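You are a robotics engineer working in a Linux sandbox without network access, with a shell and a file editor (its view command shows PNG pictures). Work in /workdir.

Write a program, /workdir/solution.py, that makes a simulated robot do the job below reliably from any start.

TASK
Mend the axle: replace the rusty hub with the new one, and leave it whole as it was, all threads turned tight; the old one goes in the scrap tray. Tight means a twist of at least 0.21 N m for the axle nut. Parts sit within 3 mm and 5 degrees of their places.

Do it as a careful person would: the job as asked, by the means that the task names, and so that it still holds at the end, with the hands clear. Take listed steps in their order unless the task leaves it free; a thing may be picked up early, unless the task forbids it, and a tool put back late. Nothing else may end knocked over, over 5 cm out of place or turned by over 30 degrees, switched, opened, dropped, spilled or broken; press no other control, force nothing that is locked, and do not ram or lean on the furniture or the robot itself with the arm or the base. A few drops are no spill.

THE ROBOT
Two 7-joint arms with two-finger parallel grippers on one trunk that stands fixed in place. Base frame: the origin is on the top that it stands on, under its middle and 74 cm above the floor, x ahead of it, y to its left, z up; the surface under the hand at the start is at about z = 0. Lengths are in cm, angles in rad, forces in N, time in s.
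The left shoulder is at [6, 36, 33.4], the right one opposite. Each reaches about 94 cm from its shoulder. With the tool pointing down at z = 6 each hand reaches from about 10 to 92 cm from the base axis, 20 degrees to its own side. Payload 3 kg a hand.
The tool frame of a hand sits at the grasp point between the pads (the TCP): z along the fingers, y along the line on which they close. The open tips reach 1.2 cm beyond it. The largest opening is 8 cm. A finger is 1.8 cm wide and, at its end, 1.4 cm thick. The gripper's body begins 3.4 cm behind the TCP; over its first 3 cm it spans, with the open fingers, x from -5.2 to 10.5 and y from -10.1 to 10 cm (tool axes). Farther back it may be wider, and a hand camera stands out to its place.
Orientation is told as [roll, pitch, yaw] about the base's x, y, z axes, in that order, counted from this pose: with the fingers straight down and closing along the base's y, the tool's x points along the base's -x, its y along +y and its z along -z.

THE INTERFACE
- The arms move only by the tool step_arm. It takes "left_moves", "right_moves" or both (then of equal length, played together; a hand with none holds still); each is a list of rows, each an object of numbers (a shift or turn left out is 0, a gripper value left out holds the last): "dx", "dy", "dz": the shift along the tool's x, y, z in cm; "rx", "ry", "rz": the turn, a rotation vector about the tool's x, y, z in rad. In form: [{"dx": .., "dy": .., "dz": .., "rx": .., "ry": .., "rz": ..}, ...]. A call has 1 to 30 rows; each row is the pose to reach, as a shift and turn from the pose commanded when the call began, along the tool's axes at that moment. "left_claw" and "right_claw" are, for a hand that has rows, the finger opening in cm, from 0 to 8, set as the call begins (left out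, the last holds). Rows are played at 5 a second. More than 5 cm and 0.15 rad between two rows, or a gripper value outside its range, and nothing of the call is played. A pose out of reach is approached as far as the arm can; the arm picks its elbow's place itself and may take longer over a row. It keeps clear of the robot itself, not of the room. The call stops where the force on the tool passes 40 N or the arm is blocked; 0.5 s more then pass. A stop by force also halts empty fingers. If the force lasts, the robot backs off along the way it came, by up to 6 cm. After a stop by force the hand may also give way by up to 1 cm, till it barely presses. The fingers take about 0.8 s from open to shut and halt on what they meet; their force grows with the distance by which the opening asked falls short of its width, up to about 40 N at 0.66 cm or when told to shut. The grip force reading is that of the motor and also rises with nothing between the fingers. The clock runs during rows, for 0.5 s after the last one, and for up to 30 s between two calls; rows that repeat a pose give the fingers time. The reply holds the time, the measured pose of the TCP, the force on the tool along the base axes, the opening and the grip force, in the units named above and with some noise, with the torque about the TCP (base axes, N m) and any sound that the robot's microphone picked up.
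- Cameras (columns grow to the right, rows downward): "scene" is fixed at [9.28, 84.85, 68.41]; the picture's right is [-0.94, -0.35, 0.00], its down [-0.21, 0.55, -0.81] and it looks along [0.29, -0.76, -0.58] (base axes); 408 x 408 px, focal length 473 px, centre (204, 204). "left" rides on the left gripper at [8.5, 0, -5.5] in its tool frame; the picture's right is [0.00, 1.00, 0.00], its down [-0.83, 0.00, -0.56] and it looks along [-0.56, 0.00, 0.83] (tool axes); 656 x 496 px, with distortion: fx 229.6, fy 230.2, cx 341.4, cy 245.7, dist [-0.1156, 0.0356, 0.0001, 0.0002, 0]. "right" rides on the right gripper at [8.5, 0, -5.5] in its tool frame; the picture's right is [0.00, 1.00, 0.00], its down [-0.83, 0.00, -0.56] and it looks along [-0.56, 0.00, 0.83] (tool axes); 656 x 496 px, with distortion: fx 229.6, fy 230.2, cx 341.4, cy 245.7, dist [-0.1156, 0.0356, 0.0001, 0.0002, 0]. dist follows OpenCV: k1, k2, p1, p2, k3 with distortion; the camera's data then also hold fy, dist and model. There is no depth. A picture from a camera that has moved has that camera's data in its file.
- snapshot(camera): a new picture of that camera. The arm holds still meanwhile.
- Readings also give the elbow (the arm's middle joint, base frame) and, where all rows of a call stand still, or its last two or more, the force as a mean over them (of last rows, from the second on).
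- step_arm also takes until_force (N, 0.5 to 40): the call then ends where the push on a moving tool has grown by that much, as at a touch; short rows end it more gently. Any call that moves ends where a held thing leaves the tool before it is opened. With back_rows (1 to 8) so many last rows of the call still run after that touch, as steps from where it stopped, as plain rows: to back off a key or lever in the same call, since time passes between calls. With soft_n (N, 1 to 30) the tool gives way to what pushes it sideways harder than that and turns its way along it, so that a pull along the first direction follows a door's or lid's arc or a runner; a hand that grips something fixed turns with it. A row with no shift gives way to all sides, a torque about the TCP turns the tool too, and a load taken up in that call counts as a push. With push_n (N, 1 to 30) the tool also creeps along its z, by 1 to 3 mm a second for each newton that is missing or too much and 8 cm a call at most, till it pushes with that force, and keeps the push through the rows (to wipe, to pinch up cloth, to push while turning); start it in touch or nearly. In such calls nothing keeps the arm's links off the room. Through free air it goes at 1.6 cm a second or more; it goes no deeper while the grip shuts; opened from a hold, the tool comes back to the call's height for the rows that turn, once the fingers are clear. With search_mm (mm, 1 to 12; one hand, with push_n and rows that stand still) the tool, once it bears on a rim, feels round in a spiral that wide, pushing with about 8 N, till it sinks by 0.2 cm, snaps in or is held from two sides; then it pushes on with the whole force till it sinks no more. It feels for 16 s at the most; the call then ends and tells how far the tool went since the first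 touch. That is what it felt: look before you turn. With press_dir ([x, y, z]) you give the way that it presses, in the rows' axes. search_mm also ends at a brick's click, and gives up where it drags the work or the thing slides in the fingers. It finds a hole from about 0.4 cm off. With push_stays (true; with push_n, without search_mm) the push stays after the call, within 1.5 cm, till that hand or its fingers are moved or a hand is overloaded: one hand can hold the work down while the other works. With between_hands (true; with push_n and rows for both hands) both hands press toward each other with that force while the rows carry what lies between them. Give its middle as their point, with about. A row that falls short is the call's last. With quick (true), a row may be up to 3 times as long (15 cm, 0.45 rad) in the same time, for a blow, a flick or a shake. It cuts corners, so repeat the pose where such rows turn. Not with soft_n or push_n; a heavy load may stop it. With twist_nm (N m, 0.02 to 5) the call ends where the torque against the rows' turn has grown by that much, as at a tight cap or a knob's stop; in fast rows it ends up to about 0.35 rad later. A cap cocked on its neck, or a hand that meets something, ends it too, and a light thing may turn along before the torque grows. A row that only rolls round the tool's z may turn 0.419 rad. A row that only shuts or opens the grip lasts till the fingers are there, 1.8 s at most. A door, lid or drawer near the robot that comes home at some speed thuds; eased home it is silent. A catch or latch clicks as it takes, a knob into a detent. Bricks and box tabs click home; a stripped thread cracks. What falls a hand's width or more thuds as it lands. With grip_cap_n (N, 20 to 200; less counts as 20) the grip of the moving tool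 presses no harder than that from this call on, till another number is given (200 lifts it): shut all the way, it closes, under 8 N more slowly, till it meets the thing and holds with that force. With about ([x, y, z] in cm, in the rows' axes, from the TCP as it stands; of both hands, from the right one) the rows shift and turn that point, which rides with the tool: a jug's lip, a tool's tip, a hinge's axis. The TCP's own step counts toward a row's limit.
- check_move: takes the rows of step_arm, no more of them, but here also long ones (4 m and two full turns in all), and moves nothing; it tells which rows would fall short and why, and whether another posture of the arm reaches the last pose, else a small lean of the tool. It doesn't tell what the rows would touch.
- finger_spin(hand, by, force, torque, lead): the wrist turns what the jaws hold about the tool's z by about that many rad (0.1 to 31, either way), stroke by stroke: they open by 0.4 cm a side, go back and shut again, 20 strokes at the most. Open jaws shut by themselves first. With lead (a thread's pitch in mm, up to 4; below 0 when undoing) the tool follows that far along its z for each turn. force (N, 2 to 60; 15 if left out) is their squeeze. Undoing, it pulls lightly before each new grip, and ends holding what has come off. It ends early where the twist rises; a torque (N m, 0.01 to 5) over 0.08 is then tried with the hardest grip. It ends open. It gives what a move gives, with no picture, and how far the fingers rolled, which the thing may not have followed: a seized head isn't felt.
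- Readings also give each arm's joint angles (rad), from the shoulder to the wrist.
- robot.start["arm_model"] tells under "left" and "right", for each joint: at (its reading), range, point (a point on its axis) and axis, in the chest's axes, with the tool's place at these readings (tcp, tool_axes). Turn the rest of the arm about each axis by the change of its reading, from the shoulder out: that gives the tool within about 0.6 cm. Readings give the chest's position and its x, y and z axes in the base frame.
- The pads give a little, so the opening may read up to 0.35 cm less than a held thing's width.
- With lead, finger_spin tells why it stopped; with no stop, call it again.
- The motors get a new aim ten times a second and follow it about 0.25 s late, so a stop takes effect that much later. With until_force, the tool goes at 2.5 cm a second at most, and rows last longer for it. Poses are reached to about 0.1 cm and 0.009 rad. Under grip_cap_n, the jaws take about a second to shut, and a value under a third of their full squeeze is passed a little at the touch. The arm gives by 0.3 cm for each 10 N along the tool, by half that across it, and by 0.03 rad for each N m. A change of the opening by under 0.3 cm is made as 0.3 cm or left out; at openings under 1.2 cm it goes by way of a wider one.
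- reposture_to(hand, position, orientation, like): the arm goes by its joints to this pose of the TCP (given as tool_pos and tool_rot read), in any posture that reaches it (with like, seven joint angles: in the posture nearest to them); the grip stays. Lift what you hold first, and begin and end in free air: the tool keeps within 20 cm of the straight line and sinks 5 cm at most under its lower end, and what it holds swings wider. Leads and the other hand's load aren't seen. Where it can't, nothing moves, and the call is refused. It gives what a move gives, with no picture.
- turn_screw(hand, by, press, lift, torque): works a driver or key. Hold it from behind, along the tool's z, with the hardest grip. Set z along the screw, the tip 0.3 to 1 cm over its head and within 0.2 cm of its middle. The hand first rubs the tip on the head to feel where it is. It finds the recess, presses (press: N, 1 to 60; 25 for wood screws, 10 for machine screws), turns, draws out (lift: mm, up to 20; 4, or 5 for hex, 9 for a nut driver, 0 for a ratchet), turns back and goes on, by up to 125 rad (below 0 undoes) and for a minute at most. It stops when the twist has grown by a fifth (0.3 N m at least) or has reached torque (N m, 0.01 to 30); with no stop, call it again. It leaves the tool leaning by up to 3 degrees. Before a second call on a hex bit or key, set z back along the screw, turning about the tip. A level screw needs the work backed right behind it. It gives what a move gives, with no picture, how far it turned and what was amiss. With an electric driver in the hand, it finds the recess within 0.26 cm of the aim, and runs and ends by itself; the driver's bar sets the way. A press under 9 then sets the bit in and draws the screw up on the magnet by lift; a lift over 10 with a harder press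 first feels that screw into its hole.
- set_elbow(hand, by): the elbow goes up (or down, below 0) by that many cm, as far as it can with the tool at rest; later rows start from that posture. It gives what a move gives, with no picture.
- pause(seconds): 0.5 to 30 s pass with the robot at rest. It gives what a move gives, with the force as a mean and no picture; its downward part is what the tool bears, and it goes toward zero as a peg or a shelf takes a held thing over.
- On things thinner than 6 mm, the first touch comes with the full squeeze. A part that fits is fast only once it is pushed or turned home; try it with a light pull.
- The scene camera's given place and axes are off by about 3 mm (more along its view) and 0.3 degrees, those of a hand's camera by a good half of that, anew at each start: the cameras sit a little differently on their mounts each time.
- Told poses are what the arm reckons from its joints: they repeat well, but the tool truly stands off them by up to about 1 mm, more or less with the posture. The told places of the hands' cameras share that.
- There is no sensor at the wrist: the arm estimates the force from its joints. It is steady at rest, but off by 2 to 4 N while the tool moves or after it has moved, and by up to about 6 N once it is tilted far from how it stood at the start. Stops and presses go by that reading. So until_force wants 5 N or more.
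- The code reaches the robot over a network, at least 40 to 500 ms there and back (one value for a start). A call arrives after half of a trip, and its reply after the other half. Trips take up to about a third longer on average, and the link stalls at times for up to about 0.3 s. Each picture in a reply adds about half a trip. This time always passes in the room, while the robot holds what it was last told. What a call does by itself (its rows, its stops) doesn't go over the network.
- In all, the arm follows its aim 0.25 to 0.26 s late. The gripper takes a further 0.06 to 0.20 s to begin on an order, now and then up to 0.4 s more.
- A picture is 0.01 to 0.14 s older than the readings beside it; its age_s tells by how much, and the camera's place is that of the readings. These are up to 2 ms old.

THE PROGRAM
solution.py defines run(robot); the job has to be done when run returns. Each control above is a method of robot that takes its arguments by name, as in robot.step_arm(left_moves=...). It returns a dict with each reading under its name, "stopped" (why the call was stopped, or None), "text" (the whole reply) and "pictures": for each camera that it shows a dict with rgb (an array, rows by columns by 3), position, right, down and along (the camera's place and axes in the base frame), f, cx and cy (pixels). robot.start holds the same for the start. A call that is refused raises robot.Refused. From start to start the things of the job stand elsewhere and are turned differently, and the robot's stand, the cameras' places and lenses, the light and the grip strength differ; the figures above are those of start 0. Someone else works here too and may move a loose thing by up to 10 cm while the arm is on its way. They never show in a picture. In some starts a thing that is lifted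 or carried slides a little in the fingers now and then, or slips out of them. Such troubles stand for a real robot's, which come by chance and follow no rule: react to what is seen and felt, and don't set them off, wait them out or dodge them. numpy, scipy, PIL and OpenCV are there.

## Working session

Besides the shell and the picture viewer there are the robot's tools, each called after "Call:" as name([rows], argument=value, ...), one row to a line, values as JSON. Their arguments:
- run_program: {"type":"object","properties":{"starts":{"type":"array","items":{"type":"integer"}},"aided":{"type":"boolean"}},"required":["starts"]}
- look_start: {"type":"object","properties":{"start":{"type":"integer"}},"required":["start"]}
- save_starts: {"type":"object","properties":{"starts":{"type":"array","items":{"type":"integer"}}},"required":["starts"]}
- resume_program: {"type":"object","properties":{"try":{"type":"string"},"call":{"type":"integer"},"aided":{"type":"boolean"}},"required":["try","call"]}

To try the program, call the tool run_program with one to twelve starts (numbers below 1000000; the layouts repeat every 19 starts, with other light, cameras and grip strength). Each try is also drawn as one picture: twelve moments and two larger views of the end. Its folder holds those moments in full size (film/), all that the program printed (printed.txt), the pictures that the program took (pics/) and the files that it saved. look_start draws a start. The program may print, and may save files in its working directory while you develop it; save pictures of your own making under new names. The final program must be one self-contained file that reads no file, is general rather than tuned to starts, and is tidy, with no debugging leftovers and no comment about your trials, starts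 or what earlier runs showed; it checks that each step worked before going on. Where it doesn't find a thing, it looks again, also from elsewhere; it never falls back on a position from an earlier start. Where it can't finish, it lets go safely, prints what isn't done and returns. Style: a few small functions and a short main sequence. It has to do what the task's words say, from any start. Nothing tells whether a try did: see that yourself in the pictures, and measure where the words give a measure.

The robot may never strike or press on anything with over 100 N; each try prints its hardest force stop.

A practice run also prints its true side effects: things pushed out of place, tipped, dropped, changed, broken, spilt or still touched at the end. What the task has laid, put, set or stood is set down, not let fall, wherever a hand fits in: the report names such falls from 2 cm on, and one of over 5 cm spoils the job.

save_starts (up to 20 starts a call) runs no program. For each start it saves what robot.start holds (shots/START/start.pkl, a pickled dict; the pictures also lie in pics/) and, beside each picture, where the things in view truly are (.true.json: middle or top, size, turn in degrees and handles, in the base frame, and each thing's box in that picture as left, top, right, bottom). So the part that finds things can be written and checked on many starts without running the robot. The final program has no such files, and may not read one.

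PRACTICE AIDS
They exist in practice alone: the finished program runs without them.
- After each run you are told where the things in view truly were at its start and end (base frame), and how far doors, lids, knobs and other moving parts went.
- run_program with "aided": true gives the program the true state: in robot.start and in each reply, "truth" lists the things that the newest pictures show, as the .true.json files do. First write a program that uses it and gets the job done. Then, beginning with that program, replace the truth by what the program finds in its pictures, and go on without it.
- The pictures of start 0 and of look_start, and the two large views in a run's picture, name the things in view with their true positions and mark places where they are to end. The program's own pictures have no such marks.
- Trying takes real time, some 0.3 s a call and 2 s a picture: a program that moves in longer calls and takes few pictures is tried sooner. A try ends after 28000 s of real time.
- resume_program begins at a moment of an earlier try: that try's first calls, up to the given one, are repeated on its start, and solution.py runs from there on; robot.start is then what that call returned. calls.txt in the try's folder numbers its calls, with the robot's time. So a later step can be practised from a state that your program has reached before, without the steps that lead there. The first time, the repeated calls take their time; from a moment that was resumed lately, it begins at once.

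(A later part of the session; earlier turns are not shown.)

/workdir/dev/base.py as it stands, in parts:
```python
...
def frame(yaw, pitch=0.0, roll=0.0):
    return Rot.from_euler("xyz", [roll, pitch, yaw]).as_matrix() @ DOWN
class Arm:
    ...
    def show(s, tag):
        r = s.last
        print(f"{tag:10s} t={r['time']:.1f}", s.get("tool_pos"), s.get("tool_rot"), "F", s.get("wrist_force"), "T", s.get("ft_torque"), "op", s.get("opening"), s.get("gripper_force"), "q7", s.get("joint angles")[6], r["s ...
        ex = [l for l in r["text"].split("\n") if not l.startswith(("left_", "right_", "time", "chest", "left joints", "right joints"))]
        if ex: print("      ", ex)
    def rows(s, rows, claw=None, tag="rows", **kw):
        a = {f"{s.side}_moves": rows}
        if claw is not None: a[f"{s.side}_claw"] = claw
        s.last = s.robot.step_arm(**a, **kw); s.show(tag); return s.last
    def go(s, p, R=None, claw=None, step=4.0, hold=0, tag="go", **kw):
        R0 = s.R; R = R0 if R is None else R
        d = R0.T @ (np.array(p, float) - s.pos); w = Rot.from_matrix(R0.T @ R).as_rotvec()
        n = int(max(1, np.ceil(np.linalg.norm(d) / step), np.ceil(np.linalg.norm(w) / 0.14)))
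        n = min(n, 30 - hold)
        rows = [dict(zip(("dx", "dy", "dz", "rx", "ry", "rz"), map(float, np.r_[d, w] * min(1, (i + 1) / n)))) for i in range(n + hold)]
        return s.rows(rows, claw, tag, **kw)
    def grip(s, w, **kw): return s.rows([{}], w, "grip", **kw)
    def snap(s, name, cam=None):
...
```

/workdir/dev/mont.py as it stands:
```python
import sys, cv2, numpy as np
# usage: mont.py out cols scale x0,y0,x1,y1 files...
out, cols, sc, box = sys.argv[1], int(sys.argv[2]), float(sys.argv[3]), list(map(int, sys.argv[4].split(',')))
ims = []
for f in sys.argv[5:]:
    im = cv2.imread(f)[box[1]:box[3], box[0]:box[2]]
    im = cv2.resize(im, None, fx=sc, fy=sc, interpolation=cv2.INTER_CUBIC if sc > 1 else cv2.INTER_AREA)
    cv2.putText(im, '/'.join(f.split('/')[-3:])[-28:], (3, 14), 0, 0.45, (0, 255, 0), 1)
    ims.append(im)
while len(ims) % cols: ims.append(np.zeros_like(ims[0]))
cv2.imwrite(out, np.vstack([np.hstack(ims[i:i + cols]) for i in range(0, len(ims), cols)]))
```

View /tmp/m.png

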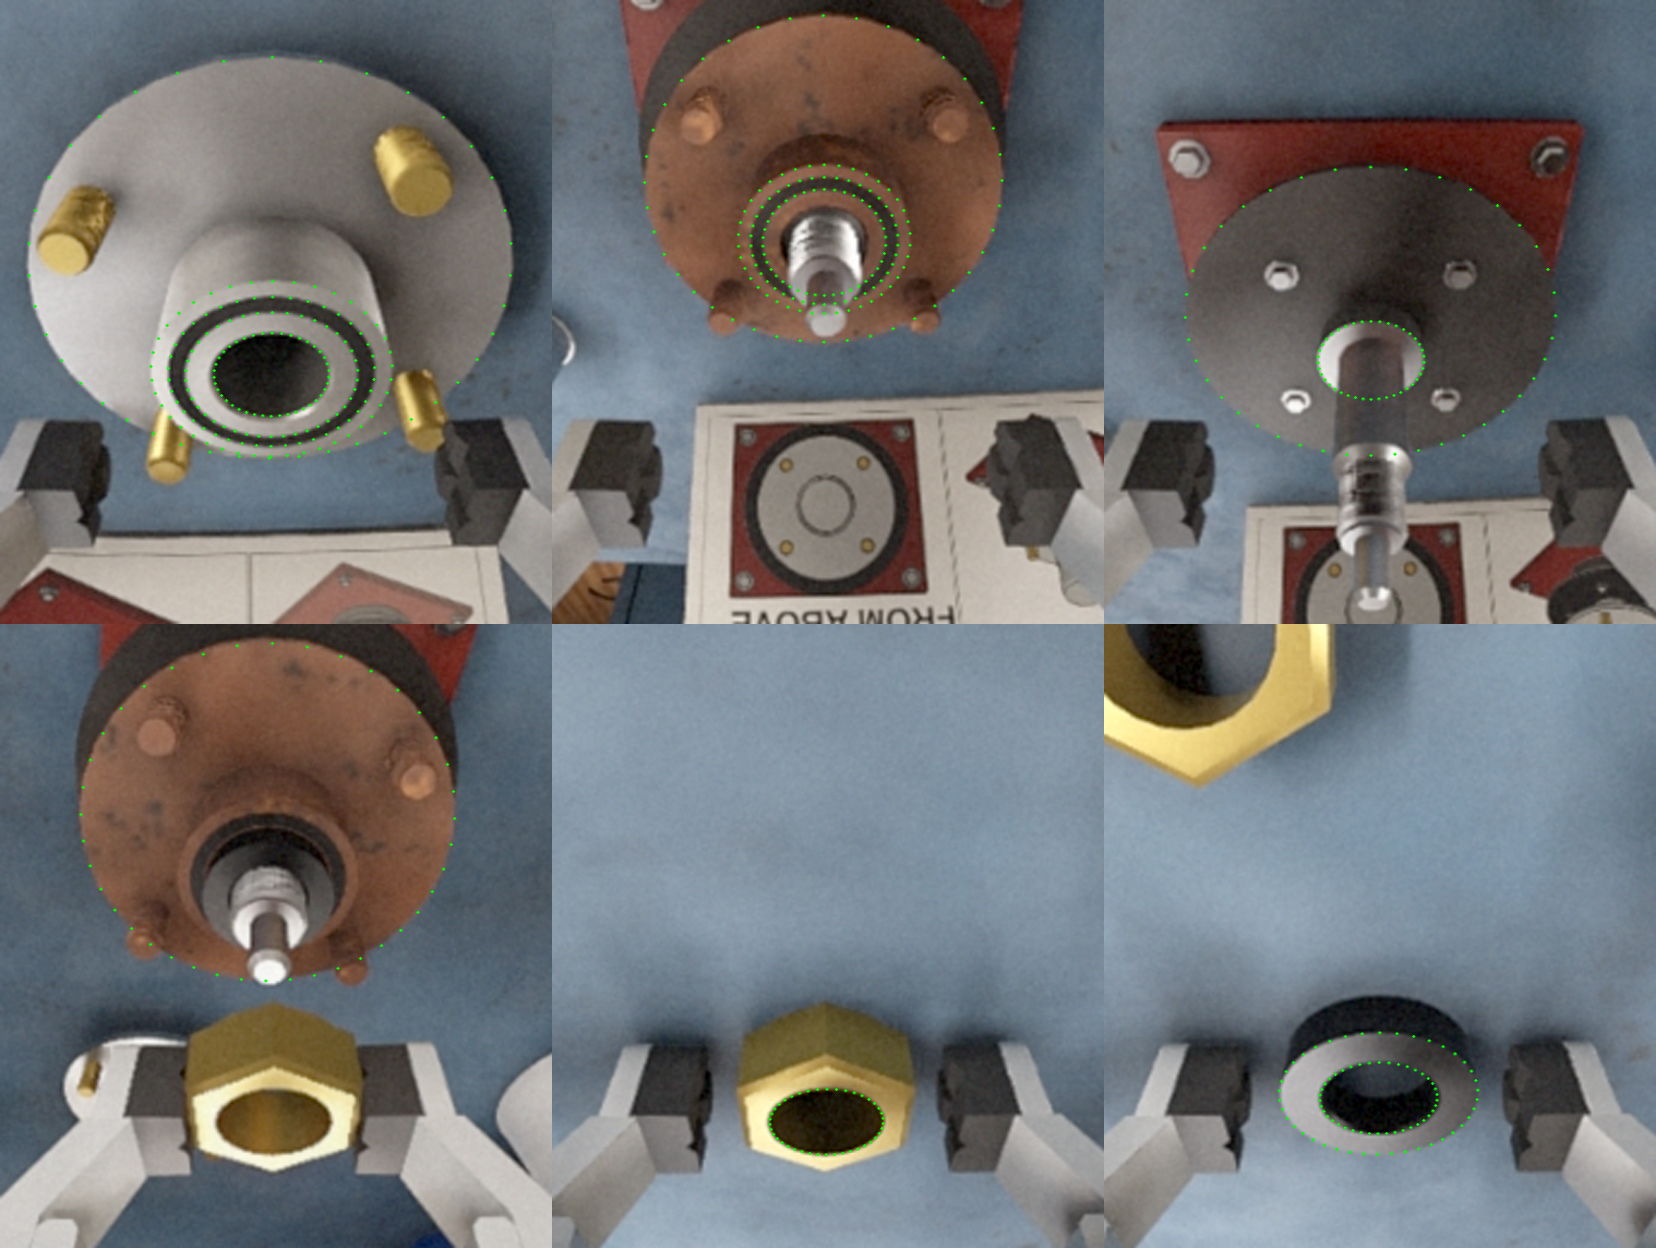

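```bash
cd /workdir; tail -1 runs/007_start0/calls.txt; sed -i 's/r\["stopped"\], list(r.get("pictures", {})))/(r["stopped"] or "")[:70])/; s/"left joints", "right joints"))\]/"left joints", "right joints", "stop"))]/' dev/base.py
cat > dev/e6.py <<'EOF'
import sys
def spin(robot, L, **kw):
    L.last=robot.finger_spin(hand=L.side, **kw); L.show("spin"); print(L.last["stopped"])
def run(robot):
    global WATCH
    L = Arm(robot, "left"); Y=np.radians(11)
    L.go([38.3,37.5,20],frame(0)); L.go([35,14,20],frame(0)); L.go([35,14,12.3],frame(0),step=2)
    L.go([35,14,10.5],frame(0),step=.1,until_force=6); L.go([35,14,20],frame(0))
    WATCH=("new",)
    L.go([38.3,37.5,20],frame(Y)); L.go([38.3,37.5,7],frame(Y)); L.go([38.3,37.5,5.3],frame(Y),step=.5); L.grip(0); L.snap("f0")
    L.go([38.3,37.5,22],frame(Y)); L.snap("f1"); L.go([35,14,22],frame(0)); L.go([35,14,21],frame(0)); L.snap("f2")
    L.go([35,14,16],frame(0),step=.4,until_force=8); L.snap("f3")
    L.go([35,14,11],frame(0),step=.3,until_force=8); L.snap("f4")
    L.grip(6.5); L.go([35,14,20],frame(0)); L.snap("f5")
    WATCH=("spacer",)
    L.go([53.97,-13.92,20],frame(0),claw=5); L.go([53.97,-13.92,3],frame(0)); L.go([53.97,-13.92,1.35],frame(0),step=.3); L.grip(0)
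    L.go([53.97,-13.92,20],frame(0)); L.go([35,14,20],frame(0)); L.go([35,14,16.5],frame(0)); L.snap("f6")
    L.go([35,14,12.3],frame(0),step=.2,until_force=6); L.snap("f7"); L.grip(5); L.go([35,14,20],frame(0)); L.snap("f8")
    WATCH=("nut",)
    L.go([46.07,-15.97,20],frame(0),claw=5); L.go([46.07,-15.97,3],frame(0)); L.go([46.07,-15.97,1.35],frame(0),step=.3); L.grip(0)
    L.go([46.07,-15.97,20],frame(0)); L.go([35,14,20],frame(0)); L.go([35,14,17],frame(0)); L.snap("f9")
    L.go([35,14,14],frame(0),step=.2,until_force=6); L.snap("g0")
    spin(robot,L,by=6.28,force=30,lead=1.5,torque=.35); L.snap("g1")
    for i in range(3):
        spin(robot,L,by=18.85,force=30,lead=1.5,torque=.35); L.snap(f"g{i+2}")
        if L.last["stopped"]: break
EOF
cat dev/base.py dev/e6.py > solution.py
```

```text
93 370.7 s snapshot
```

Call:
resume_program(try="007_start0", call=93, aided=true)

```text
start 0: the program ran to its end; ended at 619 s after 51 calls; force stops 3, the hardest at 248 N; side effects: none; picture: runs/008_start0/film.png
truly, at the start (base frame, cm): new hub middle [38.3, 37.5, 2.6], turned 101.0 degrees; dust cap middle [35.0, 14.0, 13.7], turned -90.0 degrees; rusty hub middle [35.0, 14.0, 8.8], turned -90.0 degrees; scrap tray top [26.4, -10.0, 0.4], turned -105.0 degrees; wheel hub leaflet middle [62.7, 27.0, 13.3], turned -88.0 degrees
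truly, at the end (base frame, cm): new hub middle [35.0, 14.0, 8.8], turned 89.0 degrees; thrust spacer middle [35.0, 14.0, 11.9], turned -89.0 degrees; axle nut middle [35.0, 14.0, 13.0], turned 85.0 degrees; dust cap middle [48.0, -3.9, 2.2], turned -90.0 degrees; rusty hub middle [26.4, -10.1, 3.0], turned -91.0 degrees; scrap tray top [26.4, -10.0, 0.4], turned -105.0 degrees; scrap tray middle [26.4, -10.0, 1.8], turned -105.0 degrees; wheel hub leaflet middle [62.7, 27.0, 13.3], turned -88.0 degrees; rust loosener can middle [68.0, -29.0, 11.0], turned -110.0 degrees; brake cleaner can middle [69.0, -38.0, 9.8], turned -78.0 degrees
3] [0.0, 0.0, 0.009] F [-0.3, 2.1, 2.3] T [-0.19, 0.0, -0.09] op 3.5 39.1 q7 0.328 stopped in row 22 (left hand): the force on the tool changed by as muc
   truth: [('thrust spacer', [35.0, 14.0, 11.9], -89.0, 0)]
grip       t=434.0 [35.02, 13.99, 12.63] [0.0, 0.0, 0.009] F [0.0, 2.2, 1.9] T [-0.17, -0.01, -0.07] op 5.0 0.0 q7 0.328 
go         t=435.5 [34.96, 14.03, 19.97] [-0.003, -0.005, 0.0] F [0.1, 0.3, 0.3] T [-0.01, 0.04, 0.01] op 5.0 0.0 q7 0.213 
   truth: [('thrust spacer', [35.0, 14.0, 11.9], -89.0, 0)]
go         t=439.8 [45.98, -15.98, 20.12] [0.0, -0.002, -0.007] F [-1.2, 1.4, 0.4] T [-0.01, -0.18, 0.0] op 5.0 0.0 q7 0.546 
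go         t=442.5 [45.92, -16.04, 2.85] [0.002, 0.0, 0.002] F [0.3, 1.1, 1.2] T [-0.1, 0.01, -0.05] op 5.0 0.1 q7 0.457 
go         t=444.7 [46.07, -15.95, 1.31] [0.002, 0.0, 0.002] F [-0.1, 0.7, -0.1] T [-0.02, -0.01, 0.01] op 5.0 0.1 q7 0.447 
grip       t=446.2 [46.07, -15.96, 1.33] [0.002, 0.0, 0.002] F [0.0, 1.1, 0.3] T [-0.05, -0.01, 0.01] op 2.96 40.0 q7 0.447 
go         t=448.2 [46.15, -15.9, 20.05] [-0.002, 0.005, 0.0] F [-0.9, 1.8, -0.8] T [-0.23, -0.06, -0.03] op 2.96 40.0 q7 0.555 
go         t=451.2 [35.01, 14.0, 20.0] [-0.002, -0.002, 0.002] F [0.0, -0.2, 0.6] T [0.12, -0.03, 0.05] op 2.96 40.3 q7 1.152 
go         t=452.3 [35.1, 14.06, 17.01] [-0.002, 0.0, 0.002] F [0.1, 0.7, 0.7] T [-0.01, 0.05, -0.04] op 2.96 40.1 q7 1.143 
   truth: [('axle nut', [35.0, 14.1, 16.4], 90.0, 0)]
go         t=456.8 [34.99, 14.0, 14.54] [0.0, 0.0, -0.007] F [-0.9, 0.0, 2.4] T [0.07, -0.06, 0.03] op 2.96 39.6 q7 1.11 stopped in row 14 (left hand): the force on the tool changed by as muc
   truth: [('axle nut', [35.0, 14.0, 13.9], 89.0, 0)]
spin       t=477.4 [35.06, 13.99, 14.37] [-0.005, 0.005, 3.138] F [-0.1, 0.2, 0.6] T [0.06, -0.03, 0.04] op 4.58 0.1 q7 -1.684 
       ['fingers rolled: 6.283', 'strokes: 3']
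None
   truth: [('axle nut', [35.0, 14.0, 13.8], 90.0, 0)]
spin       t=544.7 [35.0, 13.96, 13.89] [-0.003, -0.004, 1.559] F [-1.1, 1.8, 1.4] T [-0.1, -0.17, -0.06] op 4.58 0.0 q7 -3.22 
       ['fingers rolled: 17.279', 'strokes: 7']
None
   truth: [('axle nut', [35.0, 14.0, 13.3], 179.0, 0)]
spin       t=618.2 [34.95, 13.92, 13.58] [0.0, 0.011, -2.192] F [-0.6, 0.8, 1.1] T [-0.04, -0.02, -0.11] op 4.58 0.0 q7 -0.82 the twist at the wrist rose to the torque asked for
       ['fingers rolled: 13.98', 'strokes: 7']
the twist at the wrist rose to the torque asked for
   truth: [('axle nut', [35.0, 14.0, 13.0], 85.0, 0)]
```

```bash
cd /workdir; cut -c1-220 runs/008_start0/printed.txt
```

```text
go         t=372.4 [38.16, 37.43, 20.03] [0.0, -0.005, -0.002] F [0.2, 0.5, -0.5] T [0.0, -0.07, -0.02] op 6.5 0.1 q7 -0.243 
go         t=374.7 [35.04, 13.99, 19.91] [0.005, 0.005, 0.0] F [0.0, 1.3, 0.6] T [-0.07, 0.05, -0.01] op 6.5 0.1 q7 0.314 
go         t=376.4 [35.08, 14.03, 12.33] [-0.004, 0.002, 0.0] F [-0.2, 0.7, 1.9] T [0.0, 0.04, 0.0] op 6.5 0.1 q7 0.45 
go         t=379.1 [35.06, 13.98, 11.8] [-0.004, 0.002, 0.0] F [0.7, 1.5, 1.6] T [-0.04, 0.09, -0.02] op 6.5 0.0 q7 0.482 stopped in row 9 (left hand): the force on the tool changed by as much
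go         t=380.7 [34.86, 14.03, 20.04] [-0.002, -0.009, 0.0] F [-0.1, -0.9, -0.5] T [0.09, 0.04, -0.04] op 6.5 0.0 q7 0.311 
go         t=382.8 [38.32, 37.49, 20.04] [-0.004, 0.005, 0.187] F [-0.3, -1.9, 0.5] T [0.38, -0.05, -0.08] op 6.5 0.0 q7 -0.066 
go         t=384.6 [38.39, 37.58, 7.01] [0.014, 0.0, 0.197] F [-1.9, 0.4, 2.5] T [0.08, -0.18, 0.07] op 6.5 0.0 q7 0.342 
go         t=386.3 [38.27, 37.56, 5.3] [-0.005, -0.003, 0.188] F [-0.5, 0.9, 1.2] T [0.0, -0.15, 0.04] op 6.5 0.0 q7 0.464 
grip       t=388.2 [38.26, 37.55, 5.29] [-0.004, -0.003, 0.188] F [-1.6, 2.5, 1.4] T [-0.27, -0.08, -0.07] op 5.19 40.4 q7 0.469 
   truth: [('new hub', [38.2, 37.6, 2.6], 101.0, 0)]
go         t=391.6 [38.43, 37.55, 22.0] [-0.003, 0.004, 0.197] F [-0.1, 0.9, -11.8] T [-0.01, -0.03, 0.04] op 5.19 40.0 q7 -0.143 
   truth: [('new hub', [38.4, 37.5, 19.4], 102.0, 0)]
go         t=394.5 [34.96, 13.93, 21.9] [0.002, -0.002, -0.007] F [0.1, 2.3, -11.2] T [-0.16, 0.04, -0.1] op 5.19 40.0 q7 0.222 
go         t=396.4 [34.95, 14.02, 21.0] [0.0, -0.002, 0.003] F [-1.0, 0.9, -9.2] T [-0.04, -0.14, -0.09] op 5.19 40.6 q7 0.229 
   truth: [('new hub', [35.0, 14.0, 18.3], 91.0, 1)]
go         t=400.7 [34.97, 14.03, 16.06] [0.0, -0.004, 0.003] F [0.7, 0.5, -10.0] T [0.1, 0.03, 0.05] op 5.19 39.9 q7 0.265 
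   truth: [('new hub', [35.0, 14.0, 13.3], 91.0, 1)]
go         t=405.4 [34.99, 14.0, 11.87] [-0.005, 0.003, 0.004] F [2.7, 0.0, -10.4] T [0.02, -0.13, -0.06] op 5.19 39.8 q7 0.391 stopped in row 17 (left hand): the force on the tool passed its limit 
   truth: [('new hub', [35.0, 14.0, 9.2], 91.0, 1)]
grip       t=407.3 [35.03, 14.03, 11.79] [-0.005, 0.0, 0.002] F [-0.2, 0.2, 0.9] T [0.04, -0.01, 0.0] op 6.48 0.1 q7 0.396 stopped in row 1 (left hand): the force on the tool passed its limit a
go         t=408.8 [34.95, 13.93, 19.95] [0.0, 0.0, 0.003] F [0.2, 1.1, -0.8] T [-0.01, -0.06, -0.09] op 5.19 0.1 q7 0.244 
   truth: [('new hub', [35.0, 14.0, 8.8], 89.0, 0)]
go         t=413.1 [53.91, -13.94, 20.08] [-0.002, 0.003, 0.0] F [-0.9, 0.7, -0.3] T [0.01, -0.08, 0.0] op 4.88 0.1 q7 1.141 
go         t=415.0 [53.98, -13.92, 3.07] [0.003, -0.001, -0.002] F [0.2, 1.0, 0.0] T [0.01, -0.03, -0.04] op 4.88 0.1 q7 1.213 
go         t=417.9 [53.98, -13.92, 1.23] [0.003, -0.001, -0.002] F [0.5, 2.0, 1.7] T [-0.17, 0.03, -0.03] op 4.88 0.4 q7 1.216 
grip       t=419.8 [53.99, -13.91, 1.23] [0.003, -0.001, -0.002] F [0.4, 1.9, 1.7] T [-0.16, 0.02, -0.03] op 3.5 39.2 q7 1.215 
go         t=421.9 [53.86, -13.79, 19.99] [-0.001, 0.002, -0.002] F [0.9, -0.2, -0.2] T [0.04, 0.11, -0.11] op 3.5 40.2 q7 1.133 
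go         t=424.8 [34.95, 13.92, 19.91] [-0.001, 0.0, -0.002] F [0.5, 0.9, -0.5] T [0.07, 0.02, -0.02] op 3.5 39.6 q7 0.218 
go         t=426.0 [35.07, 13.97, 16.53] [0.0, 0.002, 0.0] F [-0.6, 1.0, 2.2] T [-0.08, 0.0, 0.02] op 3.5 39.2 q7 0.244 
   truth: [('thrust spacer', [35.1, 14.0, 15.7], -89.0, 0)]
go         t=432.1 [35.02, 13.99, 12.63] [0.0, 0.0, 0.009] F [-0.3, 2.1, 2.3] T [-0.19, 0.0, -0.09] op 3.5 39.1 q7 0.328 stopped in row 22 (left hand): the force on the tool changed by as muc
   truth: [('thrust spacer', [35.0, 14.0, 11.9], -89.0, 0)]
grip       t=434.0 [35.02, 13.99, 12.63] [0.0, 0.0, 0.009] F [0.0, 2.2, 1.9] T [-0.17, -0.01, -0.07] op 5.0 0.0 q7 0.328 
go         t=435.5 [34.96, 14.03, 19.97] [-0.003, -0.005, 0.0] F [0.1, 0.3, 0.3] T [-0.01, 0.04, 0.01] op 5.0 0.0 q7 0.213 
   truth: [('thrust spacer', [35.0, 14.0, 11.9], -89.0, 0)]
go         t=439.8 [45.98, -15.98, 20.12] [0.0, -0.002, -0.007] F [-1.2, 1.4, 0.4] T [-0.01, -0.18, 0.0] op 5.0 0.0 q7 0.546 
go         t=442.5 [45.92, -16.04, 2.85] [0.002, 0.0, 0.002] F [0.3, 1.1, 1.2] T [-0.1, 0.01, -0.05] op 5.0 0.1 q7 0.457 
go         t=444.7 [46.07, -15.95, 1.31] [0.002, 0.0, 0.002] F [-0.1, 0.7, -0.1] T [-0.02, -0.01, 0.01] op 5.0 0.1 q7 0.447 
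grip       t=446.2 [46.07, -15.96, 1.33] [0.002, 0.0, 0.002] F [0.0, 1.1, 0.3] T [-0.05, -0.01, 0.01] op 2.96 40.0 q7 0.447 
go         t=448.2 [46.15, -15.9, 20.05] [-0.002, 0.005, 0.0] F [-0.9, 1.8, -0.8] T [-0.23, -0.06, -0.03] op 2.96 40.0 q7 0.555 
go         t=451.2 [35.01, 14.0, 20.0] [-0.002, -0.002, 0.002] F [0.0, -0.2, 0.6] T [0.12, -0.03, 0.05] op 2.96 40.3 q7 1.152 
go         t=452.3 [35.1, 14.06, 17.01] [-0.002, 0.0, 0.002] F [0.1, 0.7, 0.7] T [-0.01, 0.05, -0.04] op 2.96 40.1 q7 1.143 
   truth: [('axle nut', [35.0, 14.1, 16.4], 90.0, 0)]
go         t=456.8 [34.99, 14.0, 14.54] [0.0, 0.0, -0.007] F [-0.9, 0.0, 2.4] T [0.07, -0.06, 0.03] op 2.96 39.6 q7 1.11 stopped in row 14 (left hand): the force on the tool changed by as muc
   truth: [('axle nut', [35.0, 14.0, 13.9], 89.0, 0)]
spin       t=477.4 [35.06, 13.99, 14.37] [-0.005, 0.005, 3.138] F [-0.1, 0.2, 0.6] T [0.06, -0.03, 0.04] op 4.58 0.1 q7 -1.684 
       ['fingers rolled: 6.283', 'strokes: 3']
None
   truth: [('axle nut', [35.0, 14.0, 13.8], 90.0, 0)]
spin       t=544.7 [35.0, 13.96, 13.89] [-0.003, -0.004, 1.559] F [-1.1, 1.8, 1.4] T [-0.1, -0.17, -0.06] op 4.58 0.0 q7 -3.22 
       ['fingers rolled: 17.279', 'strokes: 7']
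None
   truth: [('axle nut', [35.0, 14.0, 13.3], 179.0, 0)]
spin       t=618.2 [34.95, 13.92, 13.58] [0.0, 0.011, -2.192] F [-0.6, 0.8, 1.1] T [-0.04, -0.02, -0.11] op 4.58 0.0 q7 -0.82 the twist at the wrist rose to the torque asked for
       ['fingers rolled: 13.98', 'strokes: 7']
the twist at the wrist rose to the torque asked for
   truth: [('axle nut', [35.0, 14.0, 13.0], 85.0, 0)]
```

```bash
cd /workdir; tail -1 runs/008_start0/calls.txt; grep "passed its limit" -c runs/008_start0/printed.txt
cat > dev/e7.py <<'EOF'
def run(robot):
    global WATCH
    WATCH=("nut",)
    L = Arm(robot, "left")
    L.grip(0); L.last=robot.pause(seconds=1); L.show("pause")
    for i in range(40):
        L.rows([{"rz":0.02},{"rz":0.02},{"rz":0.02},{"rz":0.02}], tag="twist")
        if i%4==0: L.snap("x")
        if "crack" in L.last["text"]: break
    L.snap("x")
EOF
cat dev/base.py dev/e7.py > solution.py
```

```text
144 618.7 s snapshot
2
```

Call:
resume_program(try="008_start0", call=144, aided=true)

```text
start 0: the program ran to its end; ended at 700 s after 53 calls; force stops 2, the hardest at 133 N; side effects: wh nut is still touched; picture: runs/009_start0/film.png
truly, at the start (base frame, cm): new hub middle [38.3, 37.5, 2.6], turned 101.0 degrees; dust cap middle [35.0, 14.0, 13.7], turned -90.0 degrees; rusty hub middle [35.0, 14.0, 8.8], turned -90.0 degrees; scrap tray top [26.4, -10.0, 0.4], turned -105.0 degrees; wheel hub leaflet middle [62.7, 27.0, 13.3], turned -88.0 degrees
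truly, at the end (base frame, cm): new hub middle [35.0, 14.0, 8.8], turned 89.0 degrees; thrust spacer middle [35.0, 14.0, 11.9], turned -93.0 degrees; axle nut middle [35.0, 14.0, 13.0], turned 75.0 degrees; dust cap middle [48.0, -3.9, 2.2], turned -90.0 degrees; rusty hub middle [26.4, -10.1, 3.0], turned -91.0 degrees; scrap tray top [26.4, -10.0, 0.4], turned -105.0 degrees; scrap tray middle [26.4, -10.0, 1.8], turned -105.0 degrees; wheel hub leaflet middle [62.7, 27.0, 13.3], turned -88.0 degrees; rust loosener can middle [68.0, -29.0, 11.0], turned -110.0 degrees; brake cleaner can middle [69.0, -38.0, 9.8], turned -78.0 degrees
q7 -1.215 
twist      t=668.5 [34.49, 13.71, 13.62] [-0.004, 0.005, -2.651] F [-13.3, -8.0, 0.9] T [-0.46, -0.06, 0.71] op 3.33 39.7 q7 -1.229 
twist      t=670.2 [34.47, 13.71, 13.62] [-0.005, 0.002, -2.67] F [-15.7, -3.9, 2.9] T [0.04, 0.06, 0.74] op 3.33 39.4 q7 -1.25 
   truth: [('axle nut', [35.0, 14.0, 13.0], 78.0, 0)]
twist      t=672.7 [34.44, 13.71, 13.62] [-0.004, 0.004, -2.691] F [-18.3, -3.4, 2.7] T [-0.5, -0.06, 0.55] op 3.34 40.1 q7 -1.265 
twist      t=674.4 [34.41, 13.71, 13.62] [-0.007, 0.005, -2.709] F [-16.9, -5.4, 1.1] T [-0.47, -0.03, 0.61] op 3.34 39.6 q7 -1.281 
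twist      t=676.0 [34.38, 13.72, 13.62] [-0.007, 0.004, -2.731] F [-17.1, -5.0, 2.8] T [0.09, 0.1, 0.75] op 3.34 40.0 q7 -1.302 
twist      t=677.8 [34.35, 13.7, 13.63] [-0.005, 0.0, -2.753] F [-17.4, -4.0, 2.2] T [-0.33, 0.02, 0.6] op 3.36 39.9 q7 -1.325 
   truth: [('axle nut', [35.0, 14.0, 13.0], 77.0, 0)]
twist      t=680.3 [34.33, 13.7, 13.63] [-0.003, 0.002, -2.768] F [-20.5, -4.7, 6.0] T [0.16, 0.24, 0.74] op 3.36 39.8 q7 -1.337 
twist      t=682.0 [34.29, 13.71, 13.62] [-0.002, 0.004, -2.791] F [-20.5, -5.2, 2.7] T [-0.37, 0.04, 0.57] op 3.36 40.3 q7 -1.354 
twist      t=683.8 [34.26, 13.71, 13.61] [-0.007, 0.003, -2.812] F [-20.9, -6.4, 3.5] T [0.17, 0.21, 0.72] op 3.36 40.0 q7 -1.372 
twist      t=685.5 [34.22, 13.74, 13.6] [-0.007, 0.0, -2.833] F [-24.6, -2.0, 6.7] T [-0.09, 0.18, 0.79] op 3.36 40.3 q7 -1.395 
   truth: [('axle nut', [35.0, 14.0, 13.0], 76.0, 0)]
twist      t=687.9 [34.18, 13.75, 13.6] [-0.007, 0.002, -2.856] F [-25.9, -3.8, 4.2] T [0.11, 0.07, 0.78] op 3.38 39.8 q7 -1.414 
twist      t=689.6 [34.11, 13.79, 13.57] [-0.01, 0.003, -2.894] F [-25.8, -2.1, 3.7] T [0.01, 0.14, 0.15] op 3.33 39.3 q7 -1.449 
twist      t=691.3 [34.07, 13.81, 13.57] [-0.012, -0.006, -2.911] F [-26.8, -1.1, 5.7] T [0.16, 0.29, 0.25] op 3.29 40.3 q7 -1.471 
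twist      t=693.1 [34.04, 13.82, 13.59] [-0.009, -0.004, -2.928] F [-28.5, 1.3, 4.8] T [-0.18, 0.16, 0.25] op 3.25 39.8 q7 -1.485 
   truth: [('axle nut', [35.0, 14.0, 13.0], 75.0, 0)]
twist      t=695.4 [34.0, 13.84, 13.59] [-0.012, -0.004, -2.947] F [-28.3, -0.6, 4.7] T [0.19, 0.2, 0.3] op 3.21 39.8 q7 -1.501 
twist      t=697.1 [33.95, 13.86, 13.59] [-0.014, -0.004, -2.967] F [-32.2, 3.0, 7.2] T [0.03, 0.26, 0.38] op 3.17 39.7 q7 -1.52 
twist      t=698.8 [33.92, 13.88, 13.59] [-0.011, -0.002, -2.981] F [-32.0, 0.9, 6.4] T [0.3, 0.2, 0.36] op 3.15 39.9 q7 -1.532 
   truth: [('axle nut', [35.0, 14.0, 13.0], 75.0, 0)]
```

```bash
cd /workdir; cut -c1-160 runs/009_start0/printed.txt | head -30
```

```text
grip       t=620.5 [34.96, 13.93, 13.57] [0.0, 0.01, -2.184] F [-0.7, 1.1, 1.0] T [-0.1, -0.17, 0.04] op 2.94 40.3 q7 -0.813 
pause      t=622.5 [34.96, 13.93, 13.57] [0.0, 0.01, -2.184] F [-1.5, 3.6, 5.7] T [0.12, 0.24, -0.08] op 2.94 39.5 q7 -0.813 
twist      t=624.2 [34.96, 13.93, 13.57] [0.0, 0.011, -2.189] F [-0.9, 0.0, 1.5] T [0.15, 0.18, 0.56] op 2.96 39.8 q7 -0.819 
   truth: [('axle nut', [35.0, 14.0, 13.0], 85.0, 0)]
twist      t=626.6 [34.95, 13.92, 13.57] [0.0, 0.01, -2.203] F [-0.6, -1.4, 1.1] T [0.18, -0.01, 0.9] op 2.96 39.5 q7 -0.829 
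twist      t=628.3 [34.94, 13.91, 13.57] [0.0, 0.011, -2.221] F [-0.8, -1.0, 1.5] T [-0.04, -0.1, 0.93] op 2.98 40.4 q7 -0.846 
twist      t=630.0 [34.93, 13.9, 13.58] [0.0, 0.009, -2.241] F [-1.1, 1.0, 2.6] T [-0.04, 0.15, 0.84] op 3.0 39.7 q7 -0.864 
twist      t=631.8 [34.92, 13.88, 13.58] [0.0, 0.009, -2.261] F [-3.7, 0.8, 1.7] T [-0.45, -0.04, 0.82] op 3.02 40.4 q7 -0.881 
   truth: [('axle nut', [35.0, 14.0, 13.0], 84.0, 0)]
twist      t=634.1 [34.9, 13.87, 13.58] [0.0, 0.007, -2.281] F [-3.5, 0.5, 1.2] T [-0.43, -0.13, 0.79] op 3.06 39.2 q7 -0.902 
twist      t=635.9 [34.9, 13.88, 13.56] [-0.005, 0.009, -2.304] F [-3.4, 0.1, 1.8] T [0.07, 0.18, 0.83] op 3.08 39.9 q7 -0.923 
twist      t=637.8 [34.88, 13.86, 13.56] [-0.005, 0.009, -2.325] F [-3.7, 2.1, 2.1] T [-0.48, 0.05, 0.72] op 3.08 40.0 q7 -0.941 
twist      t=639.5 [34.86, 13.85, 13.57] [-0.002, 0.007, -2.342] F [-1.5, -3.8, 0.3] T [-0.17, -0.07, 0.8] op 3.1 40.4 q7 -0.955 
   truth: [('axle nut', [35.0, 14.0, 13.0], 82.0, 0)]
twist      t=642.1 [34.84, 13.82, 13.59] [0.0, 0.003, -2.362] F [-5.0, -5.6, 0.5] T [-0.18, -0.1, 0.84] op 3.12 39.8 q7 -0.974 
twist      t=643.9 [34.82, 13.8, 13.58] [-0.002, 0.007, -2.387] F [-4.8, -5.8, 0.3] T [-0.29, -0.11, 0.71] op 3.14 40.0 q7 -0.995 
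twist      t=645.6 [34.8, 13.79, 13.59] [-0.002, 0.005, -2.402] F [-4.5, -5.7, 0.5] T [-0.28, -0.02, 0.65] op 3.15 40.2 q7 -1.009 
twist      t=647.4 [34.78, 13.78, 13.59] [0.0, 0.009, -2.424] F [-4.2, -4.2, 0.6] T [-0.16, 0.13, 0.72] op 3.17 40.1 q7 -1.025 
   truth: [('axle nut', [35.0, 14.0, 13.0], 81.0, 0)]
twist      t=649.7 [34.76, 13.77, 13.59] [-0.002, 0.005, -2.443] F [-7.0, -7.3, 0.2] T [0.01, 0.1, 0.81] op 3.19 40.0 q7 -1.044 
twist      t=651.5 [34.73, 13.76, 13.59] [0.0, 0.009, -2.464] F [-5.4, -7.7, 0.3] T [-0.17, 0.12, 0.88] op 3.19 40.3 q7 -1.059 
twist      t=653.2 [34.71, 13.74, 13.57] [-0.002, 0.005, -2.487] F [-6.7, -7.8, 0.1] T [0.2, 0.19, 0.93] op 3.21 39.4 q7 -1.082 
twist      t=655.0 [34.69, 13.73, 13.57] [-0.003, 0.003, -2.505] F [-6.1, -7.4, 0.6] T [-0.4, 0.06, 0.73] op 3.25 40.3 q7 -1.101 
   truth: [('axle nut', [35.0, 14.0, 13.0], 80.0, 0)]
twist      t=657.4 [34.67, 13.73, 13.58] [-0.002, 0.009, -2.523] F [-10.6, -5.2, 1.6] T [-0.5, 0.0, 0.68] op 3.25 39.9 q7 -1.114 
twist      t=659.1 [34.62, 13.73, 13.61] [-0.001, 0.002, -2.548] F [-11.3, -6.0, 1.8] T [-0.31, -0.13, 0.73] op 3.27 40.3 q7 -1.14 
twist      t=660.8 [34.6, 13.72, 13.61] [-0.004, 0.005, -2.566] F [-11.3, -5.7, 2.4] T [0.12, 0.15, 0.77] op 3.29 40.5 q7 -1.152 
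twist      t=662.6 [34.57, 13.72, 13.61] [-0.002, 0.005, -2.592] F [-13.1, -7.3, 0.4] T [-0.3, 0.01, 0.57] op 3.29 40.1 q7 -1.176 
   truth: [('axle nut', [35.0, 14.0, 13.0], 79.0, 0)]
twist      t=665.1 [34.54, 13.71, 13.62] [-0.002, 0.003, -2.613] F [-12.8, -6.6, 2.0] T [-0.29, 0.15, 0.67] op 3.31 39.9 q7 -1.197 
```

```bash
cd /workdir
cat > dev/e8.py <<'EOF'
def run(robot):
    global WATCH
    WATCH=("cap",)
    L = Arm(robot, "left")
    L.go(L.pos+[0,0,8]); L.go([35,14,22],frame(0),claw=6.5)
    L.go([47.96,-3.91,22],frame(0)); L.go([47.96,-3.91,10],frame(0)); L.snap("h0"); L.go([47.96,-3.91,2.8],frame(0),step=2); L.snap("h1"); L.grip(0)
    L.go([47.96,-3.91,22],frame(0)); L.go([35,14,22],frame(0)); L.go([35,14,19],frame(0)); L.snap("h2")
    L.go([35,14,13.5],frame(0),step=.2,until_force=6); L.snap("h3")
    for i in range(4):
        L.rows([{}]*8,push_n=10+6*i,tag="push"); L.snap(f"h{4+i}")
    L.grip(6.5); L.go([35,14,22],frame(0)); L.snap("h9")
EOF
cat dev/base.py dev/e8.py > solution.py
```

```text
(no output)
```

Call:
resume_program(try="008_start0", call=144, aided=true)

```text
start 0: the program ran to its end; ended at 664 s after 25 calls; force stops 0; side effects: none; picture: runs/010_start0/film.png
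truly, at the start (base frame, cm): new hub middle [38.3, 37.5, 2.6], turned 101.0 degrees; dust cap middle [35.0, 14.0, 13.7], turned -90.0 degrees; rusty hub middle [35.0, 14.0, 8.8], turned -90.0 degrees; scrap tray top [26.4, -10.0, 0.4], turned -105.0 degrees; wheel hub leaflet middle [62.7, 27.0, 13.3], turned -88.0 degrees
truly, at the end (base frame, cm): new hub middle [35.0, 14.0, 8.8], turned 89.0 degrees; dust cap middle [35.0, 14.0, 13.7], turned -90.0 degrees; rusty hub middle [26.4, -10.1, 3.0], turned -91.0 degrees; scrap tray top [26.4, -10.0, 0.4], turned -105.0 degrees; wheel hub leaflet middle [62.7, 27.0, 13.3], turned -88.0 degrees; scrap tray middle [26.4, -10.0, 1.8], turned -105.0 degrees; rust loosener can middle [68.0, -29.0, 11.0], turned -110.0 degrees; brake cleaner can middle [69.0, -38.0, 9.8], turned -78.0 degrees
o         t=624.7 [35.0, 13.91, 22.05] [0.002, 0.003, 0.005] F [-0.1, 0.4, 0.5] T [0.08, -0.14, -0.16] op 6.48 0.1 q7 1.038 
go         t=626.8 [47.91, -4.07, 22.02] [0.004, 0.0, 0.0] F [-1.0, 1.5, 1.1] T [-0.14, -0.18, -0.09] op 6.48 0.0 q7 0.524 
go         t=628.5 [47.99, -3.81, 10.01] [0.0, -0.004, 0.002] F [-0.8, 0.7, 0.4] T [0.08, -0.13, -0.13] op 6.48 0.0 q7 0.358 
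   truth: [('dust cap', [48.0, -3.9, 2.2], -90.0, 0)]
go         t=630.9 [47.99, -3.94, 2.78] [-0.005, 0.007, -0.005] F [1.5, 1.3, 2.1] T [0.01, 0.22, -0.15] op 6.48 0.0 q7 0.239 
   truth: [('dust cap', [48.0, -3.9, 2.2], -90.0, 0)]
grip       t=633.5 [47.96, -3.95, 2.79] [-0.005, 0.005, -0.005] F [1.5, 1.2, 2.1] T [0.02, 0.22, -0.14] op 4.69 39.7 q7 0.239 
go         t=635.5 [47.85, -3.91, 21.93] [0.005, -0.002, 0.003] F [0.1, 0.7, -0.4] T [-0.03, 0.01, -0.04] op 4.69 40.4 q7 0.49 
go         t=637.6 [35.04, 13.97, 21.91] [-0.003, 0.0, -0.005] F [0.8, 0.2, 1.9] T [0.0, 0.09, 0.01] op 4.69 39.8 q7 1.091 
go         t=638.7 [35.08, 14.02, 19.03] [-0.002, 0.002, 0.005] F [-0.6, -0.4, 1.8] T [0.0, -0.1, -0.12] op 4.69 40.0 q7 1.096 
   truth: [('dust cap', [35.1, 14.0, 18.5], -89.0, 0)]
go         t=645.4 [35.01, 13.96, 14.34] [-0.002, -0.004, -0.002] F [0.2, 1.3, 2.7] T [-0.13, 0.09, -0.1] op 4.69 40.0 q7 1.058 stopped in row 26 (left hand): the force on the tool changed by as muc
   truth: [('dust cap', [35.0, 14.0, 13.8], -90.0, 1)]
push       t=648.6 [35.03, 13.95, 14.32] [-0.002, -0.002, -0.002] F [-2.2, 3.3, 9.6] T [-0.08, 0.17, -0.1] op 4.69 39.6 q7 1.056 
   truth: [('dust cap', [35.0, 14.0, 13.8], -90.0, 0)]
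push       t=651.9 [35.04, 13.96, 14.31] [-0.002, -0.004, -0.002] F [-3.1, 2.6, 15.2] T [-0.07, 0.14, -0.1] op 4.69 40.2 q7 1.056 
   truth: [('dust cap', [35.0, 14.0, 13.8], -90.0, 0)]
push       t=655.2 [35.04, 13.95, 14.3] [-0.002, -0.006, -0.004] F [-6.2, 4.2, 22.3] T [-0.04, 0.13, -0.09] op 4.69 39.7 q7 1.058 
   truth: [('dust cap', [35.0, 14.0, 13.8], -90.0, 0)]
push       t=658.4 [35.01, 13.98, 14.22] [-0.002, -0.006, -0.004] F [-10.3, 6.9, 28.0] T [0.14, 0.03, -0.11] op 4.69 40.2 q7 1.058 
       ['heard: snap']
   truth: [('dust cap', [35.0, 14.0, 13.7], -90.0, 0)]
grip       t=661.6 [35.01, 14.0, 14.2] [-0.002, -0.006, -0.002] F [-0.5, 2.4, 1.6] T [-0.15, -0.03, -0.1] op 6.5 0.0 q7 1.059 
go         t=663.1 [34.99, 14.03, 21.33] [0.002, 0.004, -0.002] F [0.1, 1.0, -0.6] T [-0.02, 0.0, -0.06] op 6.5 0.1 q7 1.114 
   truth: [('dust cap', [35.0, 14.0, 13.7], -90.0, 0)]
```

```bash
cd /workdir; ls runs; cut -c1-200 runs/010_start0/printed.txt | head -30
cat > dev/e9.py <<'EOF'
def run(robot):
    global WATCH
    WATCH=("rusty",)
    L = Arm(robot, "left")
    for th in (0.35,0.52):
        R=frame(0,th)
        L.go([35,14,17],R); L.snap(f"i{th}"); L.go([35,14,12.0],R,step=.5); L.go([35,14,12.0],R); 
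        L.go([35,14,10.8],R,step=.04,until_force=5); L.snap(f"j{th}")
    L.go(L.pos+[0,0,.3],R); L.grip(0); L.snap("k0"); L.go([35,14,22],R,step=1); L.snap("k1")
EOF
cat dev/base.py dev/e9.py > solution.py; grep -n . runs/007_start0/calls.txt | sed -n 68,74p
```

```text
003_start0
004_start0
005_start0
006_start0
007_start0
008_start0
009_start0
010_start0
go         t=620.5 [34.98, 14.04, 21.56] [0.0, 0.01, -2.19] F [-0.9, 0.6, 1.0] T [0.08, -0.02, -0.13] op 4.58 0.1 q7 -0.887 
go         t=624.7 [35.0, 13.91, 22.05] [0.002, 0.003, 0.005] F [-0.1, 0.4, 0.5] T [0.08, -0.14, -0.16] op 6.48 0.1 q7 1.038 
go         t=626.8 [47.91, -4.07, 22.02] [0.004, 0.0, 0.0] F [-1.0, 1.5, 1.1] T [-0.14, -0.18, -0.09] op 6.48 0.0 q7 0.524 
go         t=628.5 [47.99, -3.81, 10.01] [0.0, -0.004, 0.002] F [-0.8, 0.7, 0.4] T [0.08, -0.13, -0.13] op 6.48 0.0 q7 0.358 
   truth: [('dust cap', [48.0, -3.9, 2.2], -90.0, 0)]
go         t=630.9 [47.99, -3.94, 2.78] [-0.005, 0.007, -0.005] F [1.5, 1.3, 2.1] T [0.01, 0.22, -0.15] op 6.48 0.0 q7 0.239 
   truth: [('dust cap', [48.0, -3.9, 2.2], -90.0, 0)]
grip       t=633.5 [47.96, -3.95, 2.79] [-0.005, 0.005, -0.005] F [1.5, 1.2, 2.1] T [0.02, 0.22, -0.14] op 4.69 39.7 q7 0.239 
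go         t=635.5 [47.85, -3.91, 21.93] [0.005, -0.002, 0.003] F [0.1, 0.7, -0.4] T [-0.03, 0.01, -0.04] op 4.69 40.4 q7 0.49 
go         t=637.6 [35.04, 13.97, 21.91] [-0.003, 0.0, -0.005] F [0.8, 0.2, 1.9] T [0.0, 0.09, 0.01] op 4.69 39.8 q7 1.091 
go         t=638.7 [35.08, 14.02, 19.03] [-0.002, 0.002, 0.005] F [-0.6, -0.4, 1.8] T [0.0, -0.1, -0.12] op 4.69 40.0 q7 1.096 
   truth: [('dust cap', [35.1, 14.0, 18.5], -89.0, 0)]
go         t=645.4 [35.01, 13.96, 14.34] [-0.002, -0.004, -0.002] F [0.2, 1.3, 2.7] T [-0.13, 0.09, -0.1] op 4.69 40.0 q7 1.058 stopped in row 26 (left hand): the force on the tool changed by as muc
   truth: [('dust cap', [35.0, 14.0, 13.8], -90.0, 1)]
push       t=648.6 [35.03, 13.95, 14.32] [-0.002, -0.002, -0.002] F [-2.2, 3.3, 9.6] T [-0.08, 0.17, -0.1] op 4.69 39.6 q7 1.056 
   truth: [('dust cap', [35.0, 14.0, 13.8], -90.0, 0)]
push       t=651.9 [35.04, 13.96, 14.31] [-0.002, -0.004, -0.002] F [-3.1, 2.6, 15.2] T [-0.07, 0.14, -0.1] op 4.69 40.2 q7 1.056 
   truth: [('dust cap', [35.0, 14.0, 13.8], -90.0, 0)]
push       t=655.2 [35.04, 13.95, 14.3] [-0.002, -0.006, -0.004] F [-6.2, 4.2, 22.3] T [-0.04, 0.13, -0.09] op 4.69 39.7 q7 1.058 
   truth: [('dust cap', [35.0, 14.0, 13.8], -90.0, 0)]
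push       t=658.4 [35.01, 13.98, 14.22] [-0.002, -0.006, -0.004] F [-10.3, 6.9, 28.0] T [0.14, 0.03, -0.11] op 4.69 40.2 q7 1.058 
       ['heard: snap']
   truth: [('dust cap', [35.0, 14.0, 13.7], -90.0, 0)]
grip       t=661.6 [35.01, 14.0, 14.2] [-0.002, -0.006, -0.002] F [-0.5, 2.4, 1.6] T [-0.15, -0.03, -0.1] op 6.5 0.0 q7 1.059 
go         t=663.1 [34.99, 14.03, 21.33] [0.002, 0.004, -0.002] F [0.1, 1.0, -0.6] T [-0.02, 0.0, -0.06] op 6.5 0.1 q7 1.114 
   truth: [('dust cap', [35.0, 14.0, 13.7], -90.0, 0)]
68:68 332.9 s snapshot
69:69 334.9 s step_arm
70:70 337.6 s step_arm
71:71 338.2 s snapshot
72:72 341.4 s step_arm
73:73 341.8 s snapshot
74:74 344.1 s step_arm
```

Call:
resume_program(try="007_start0", call=71, aided=true)

```text
start 0: the program ran to its end; ended at 369 s after 17 calls; force stops 0; side effects: wh worn is still touched; picture: runs/011_start0/film.png
truly, at the start (base frame, cm): new hub middle [38.3, 37.5, 2.6], turned 101.0 degrees; dust cap middle [35.0, 14.0, 13.7], turned -90.0 degrees; rusty hub middle [35.0, 14.0, 8.8], turned -90.0 degrees; scrap tray top [26.4, -10.0, 0.4], turned -105.0 degrees; wheel hub leaflet middle [62.7, 27.0, 13.3], turned -88.0 degrees
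truly, at the end (base frame, cm): new hub middle [38.3, 37.5, 2.6], turned 101.0 degrees; thrust spacer middle [54.0, -13.9, 0.5], turned -90.0 degrees; axle nut middle [46.1, -16.0, 0.7], turned 90.0 degrees; dust cap middle [48.0, -3.9, 2.2], turned -90.0 degrees; rusty hub middle [35.0, 14.0, 19.3], turned -90.0 degrees; scrap tray top [26.4, -10.0, 0.4], turned -105.0 degrees; wheel hub leaflet middle [62.7, 27.0, 13.3], turned -88.0 degrees; scrap tray middle [26.4, -10.0, 1.8], turned -105.0 degrees; rust loosener can middle [68.0, -29.0, 11.0], turned -110.0 degrees; brake cleaner can middle [69.0, -38.0, 9.8], turned -78.0 degrees
go         t=340.0 [35.04, 14.02, 17.02] [0.0, 0.349, -0.002] F [-0.5, -0.1, 0.9] T [0.09, -0.05, 0.07] op 6.5 0.1 q7 0.321 
   truth: [('rusty hub', [35.0, 14.0, 8.8], -90.0, 0)]
go         t=343.9 [35.0, 14.01, 12.04] [0.0, 0.347, 0.0] F [-0.4, -1.5, 0.9] T [0.15, -0.06, 0.0] op 6.5 0.0 q7 0.393 
go         t=345.1 [35.0, 14.02, 11.93] [0.0, 0.347, -0.002] F [-0.3, -1.2, 0.6] T [0.12, -0.05, 0.04] op 6.5 0.0 q7 0.394 
go         t=347.9 [34.97, 13.98, 11.7] [-0.004, 0.354, 0.007] F [0.5, 1.1, 1.8] T [0.03, 0.08, 0.08] op 6.5 0.0 q7 0.398 stopped in row 9 (left hand): the force on the tool changed by as much
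   truth: [('rusty hub', [35.0, 14.0, 8.8], -90.0, 0)]
go         t=350.0 [34.97, 13.97, 16.97] [0.005, 0.515, 0.002] F [0.2, -1.9, -1.2] T [0.3, 0.1, -0.15] op 6.5 0.1 q7 0.342 
   truth: [('rusty hub', [35.0, 14.0, 8.8], -90.0, 0)]
go         t=353.6 [35.0, 13.97, 12.02] [0.002, 0.527, 0.0] F [0.0, -0.3, 0.9] T [0.07, 0.01, 0.09] op 6.5 0.0 q7 0.389 
go         t=354.7 [34.97, 13.99, 12.0] [-0.003, 0.516, -0.002] F [-0.3, -0.3, 1.3] T [0.07, -0.06, 0.04] op 6.5 0.0 q7 0.382 
go         t=360.2 [35.13, 14.05, 11.19] [-0.003, 0.516, -0.002] F [0.3, 0.9, 1.1] T [-0.03, -0.07, 0.04] op 6.5 0.0 q7 0.393 stopped in row 23 (left hand): the force on the tool changed by as muc
   truth: [('rusty hub', [35.0, 14.0, 8.8], -90.0, 0)]
go         t=362.0 [34.99, 14.01, 11.48] [0.002, 0.527, 0.0] F [-0.8, -0.7, -0.2] T [0.06, -0.03, -0.06] op 6.5 0.0 q7 0.394 
grip       t=363.9 [35.01, 14.0, 11.48] [0.0, 0.527, -0.002] F [-0.4, -0.4, 1.0] T [0.16, -0.21, -0.09] op 5.19 40.0 q7 0.394 
   truth: [('rusty hub', [35.0, 14.0, 8.8], -90.0, 0)]
go         t=367.7 [34.94, 14.0, 22.06] [0.005, 0.522, 0.002] F [-0.7, 0.1, -12.5] T [0.08, 0.01, -0.06] op 5.19 39.9 q7 0.312 
   truth: [('rusty hub', [35.0, 14.0, 19.3], -90.0, 0)]
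```

```bash
cd /workdir; cd runs/011_start0; python3 ../../dev/mont.py /tmp/m.png 3 1.0 100,40,580,440 i0.35.png j0.35.png i0.52.png j0.52.png k0.png k1.png
```

```text
(no output)
```

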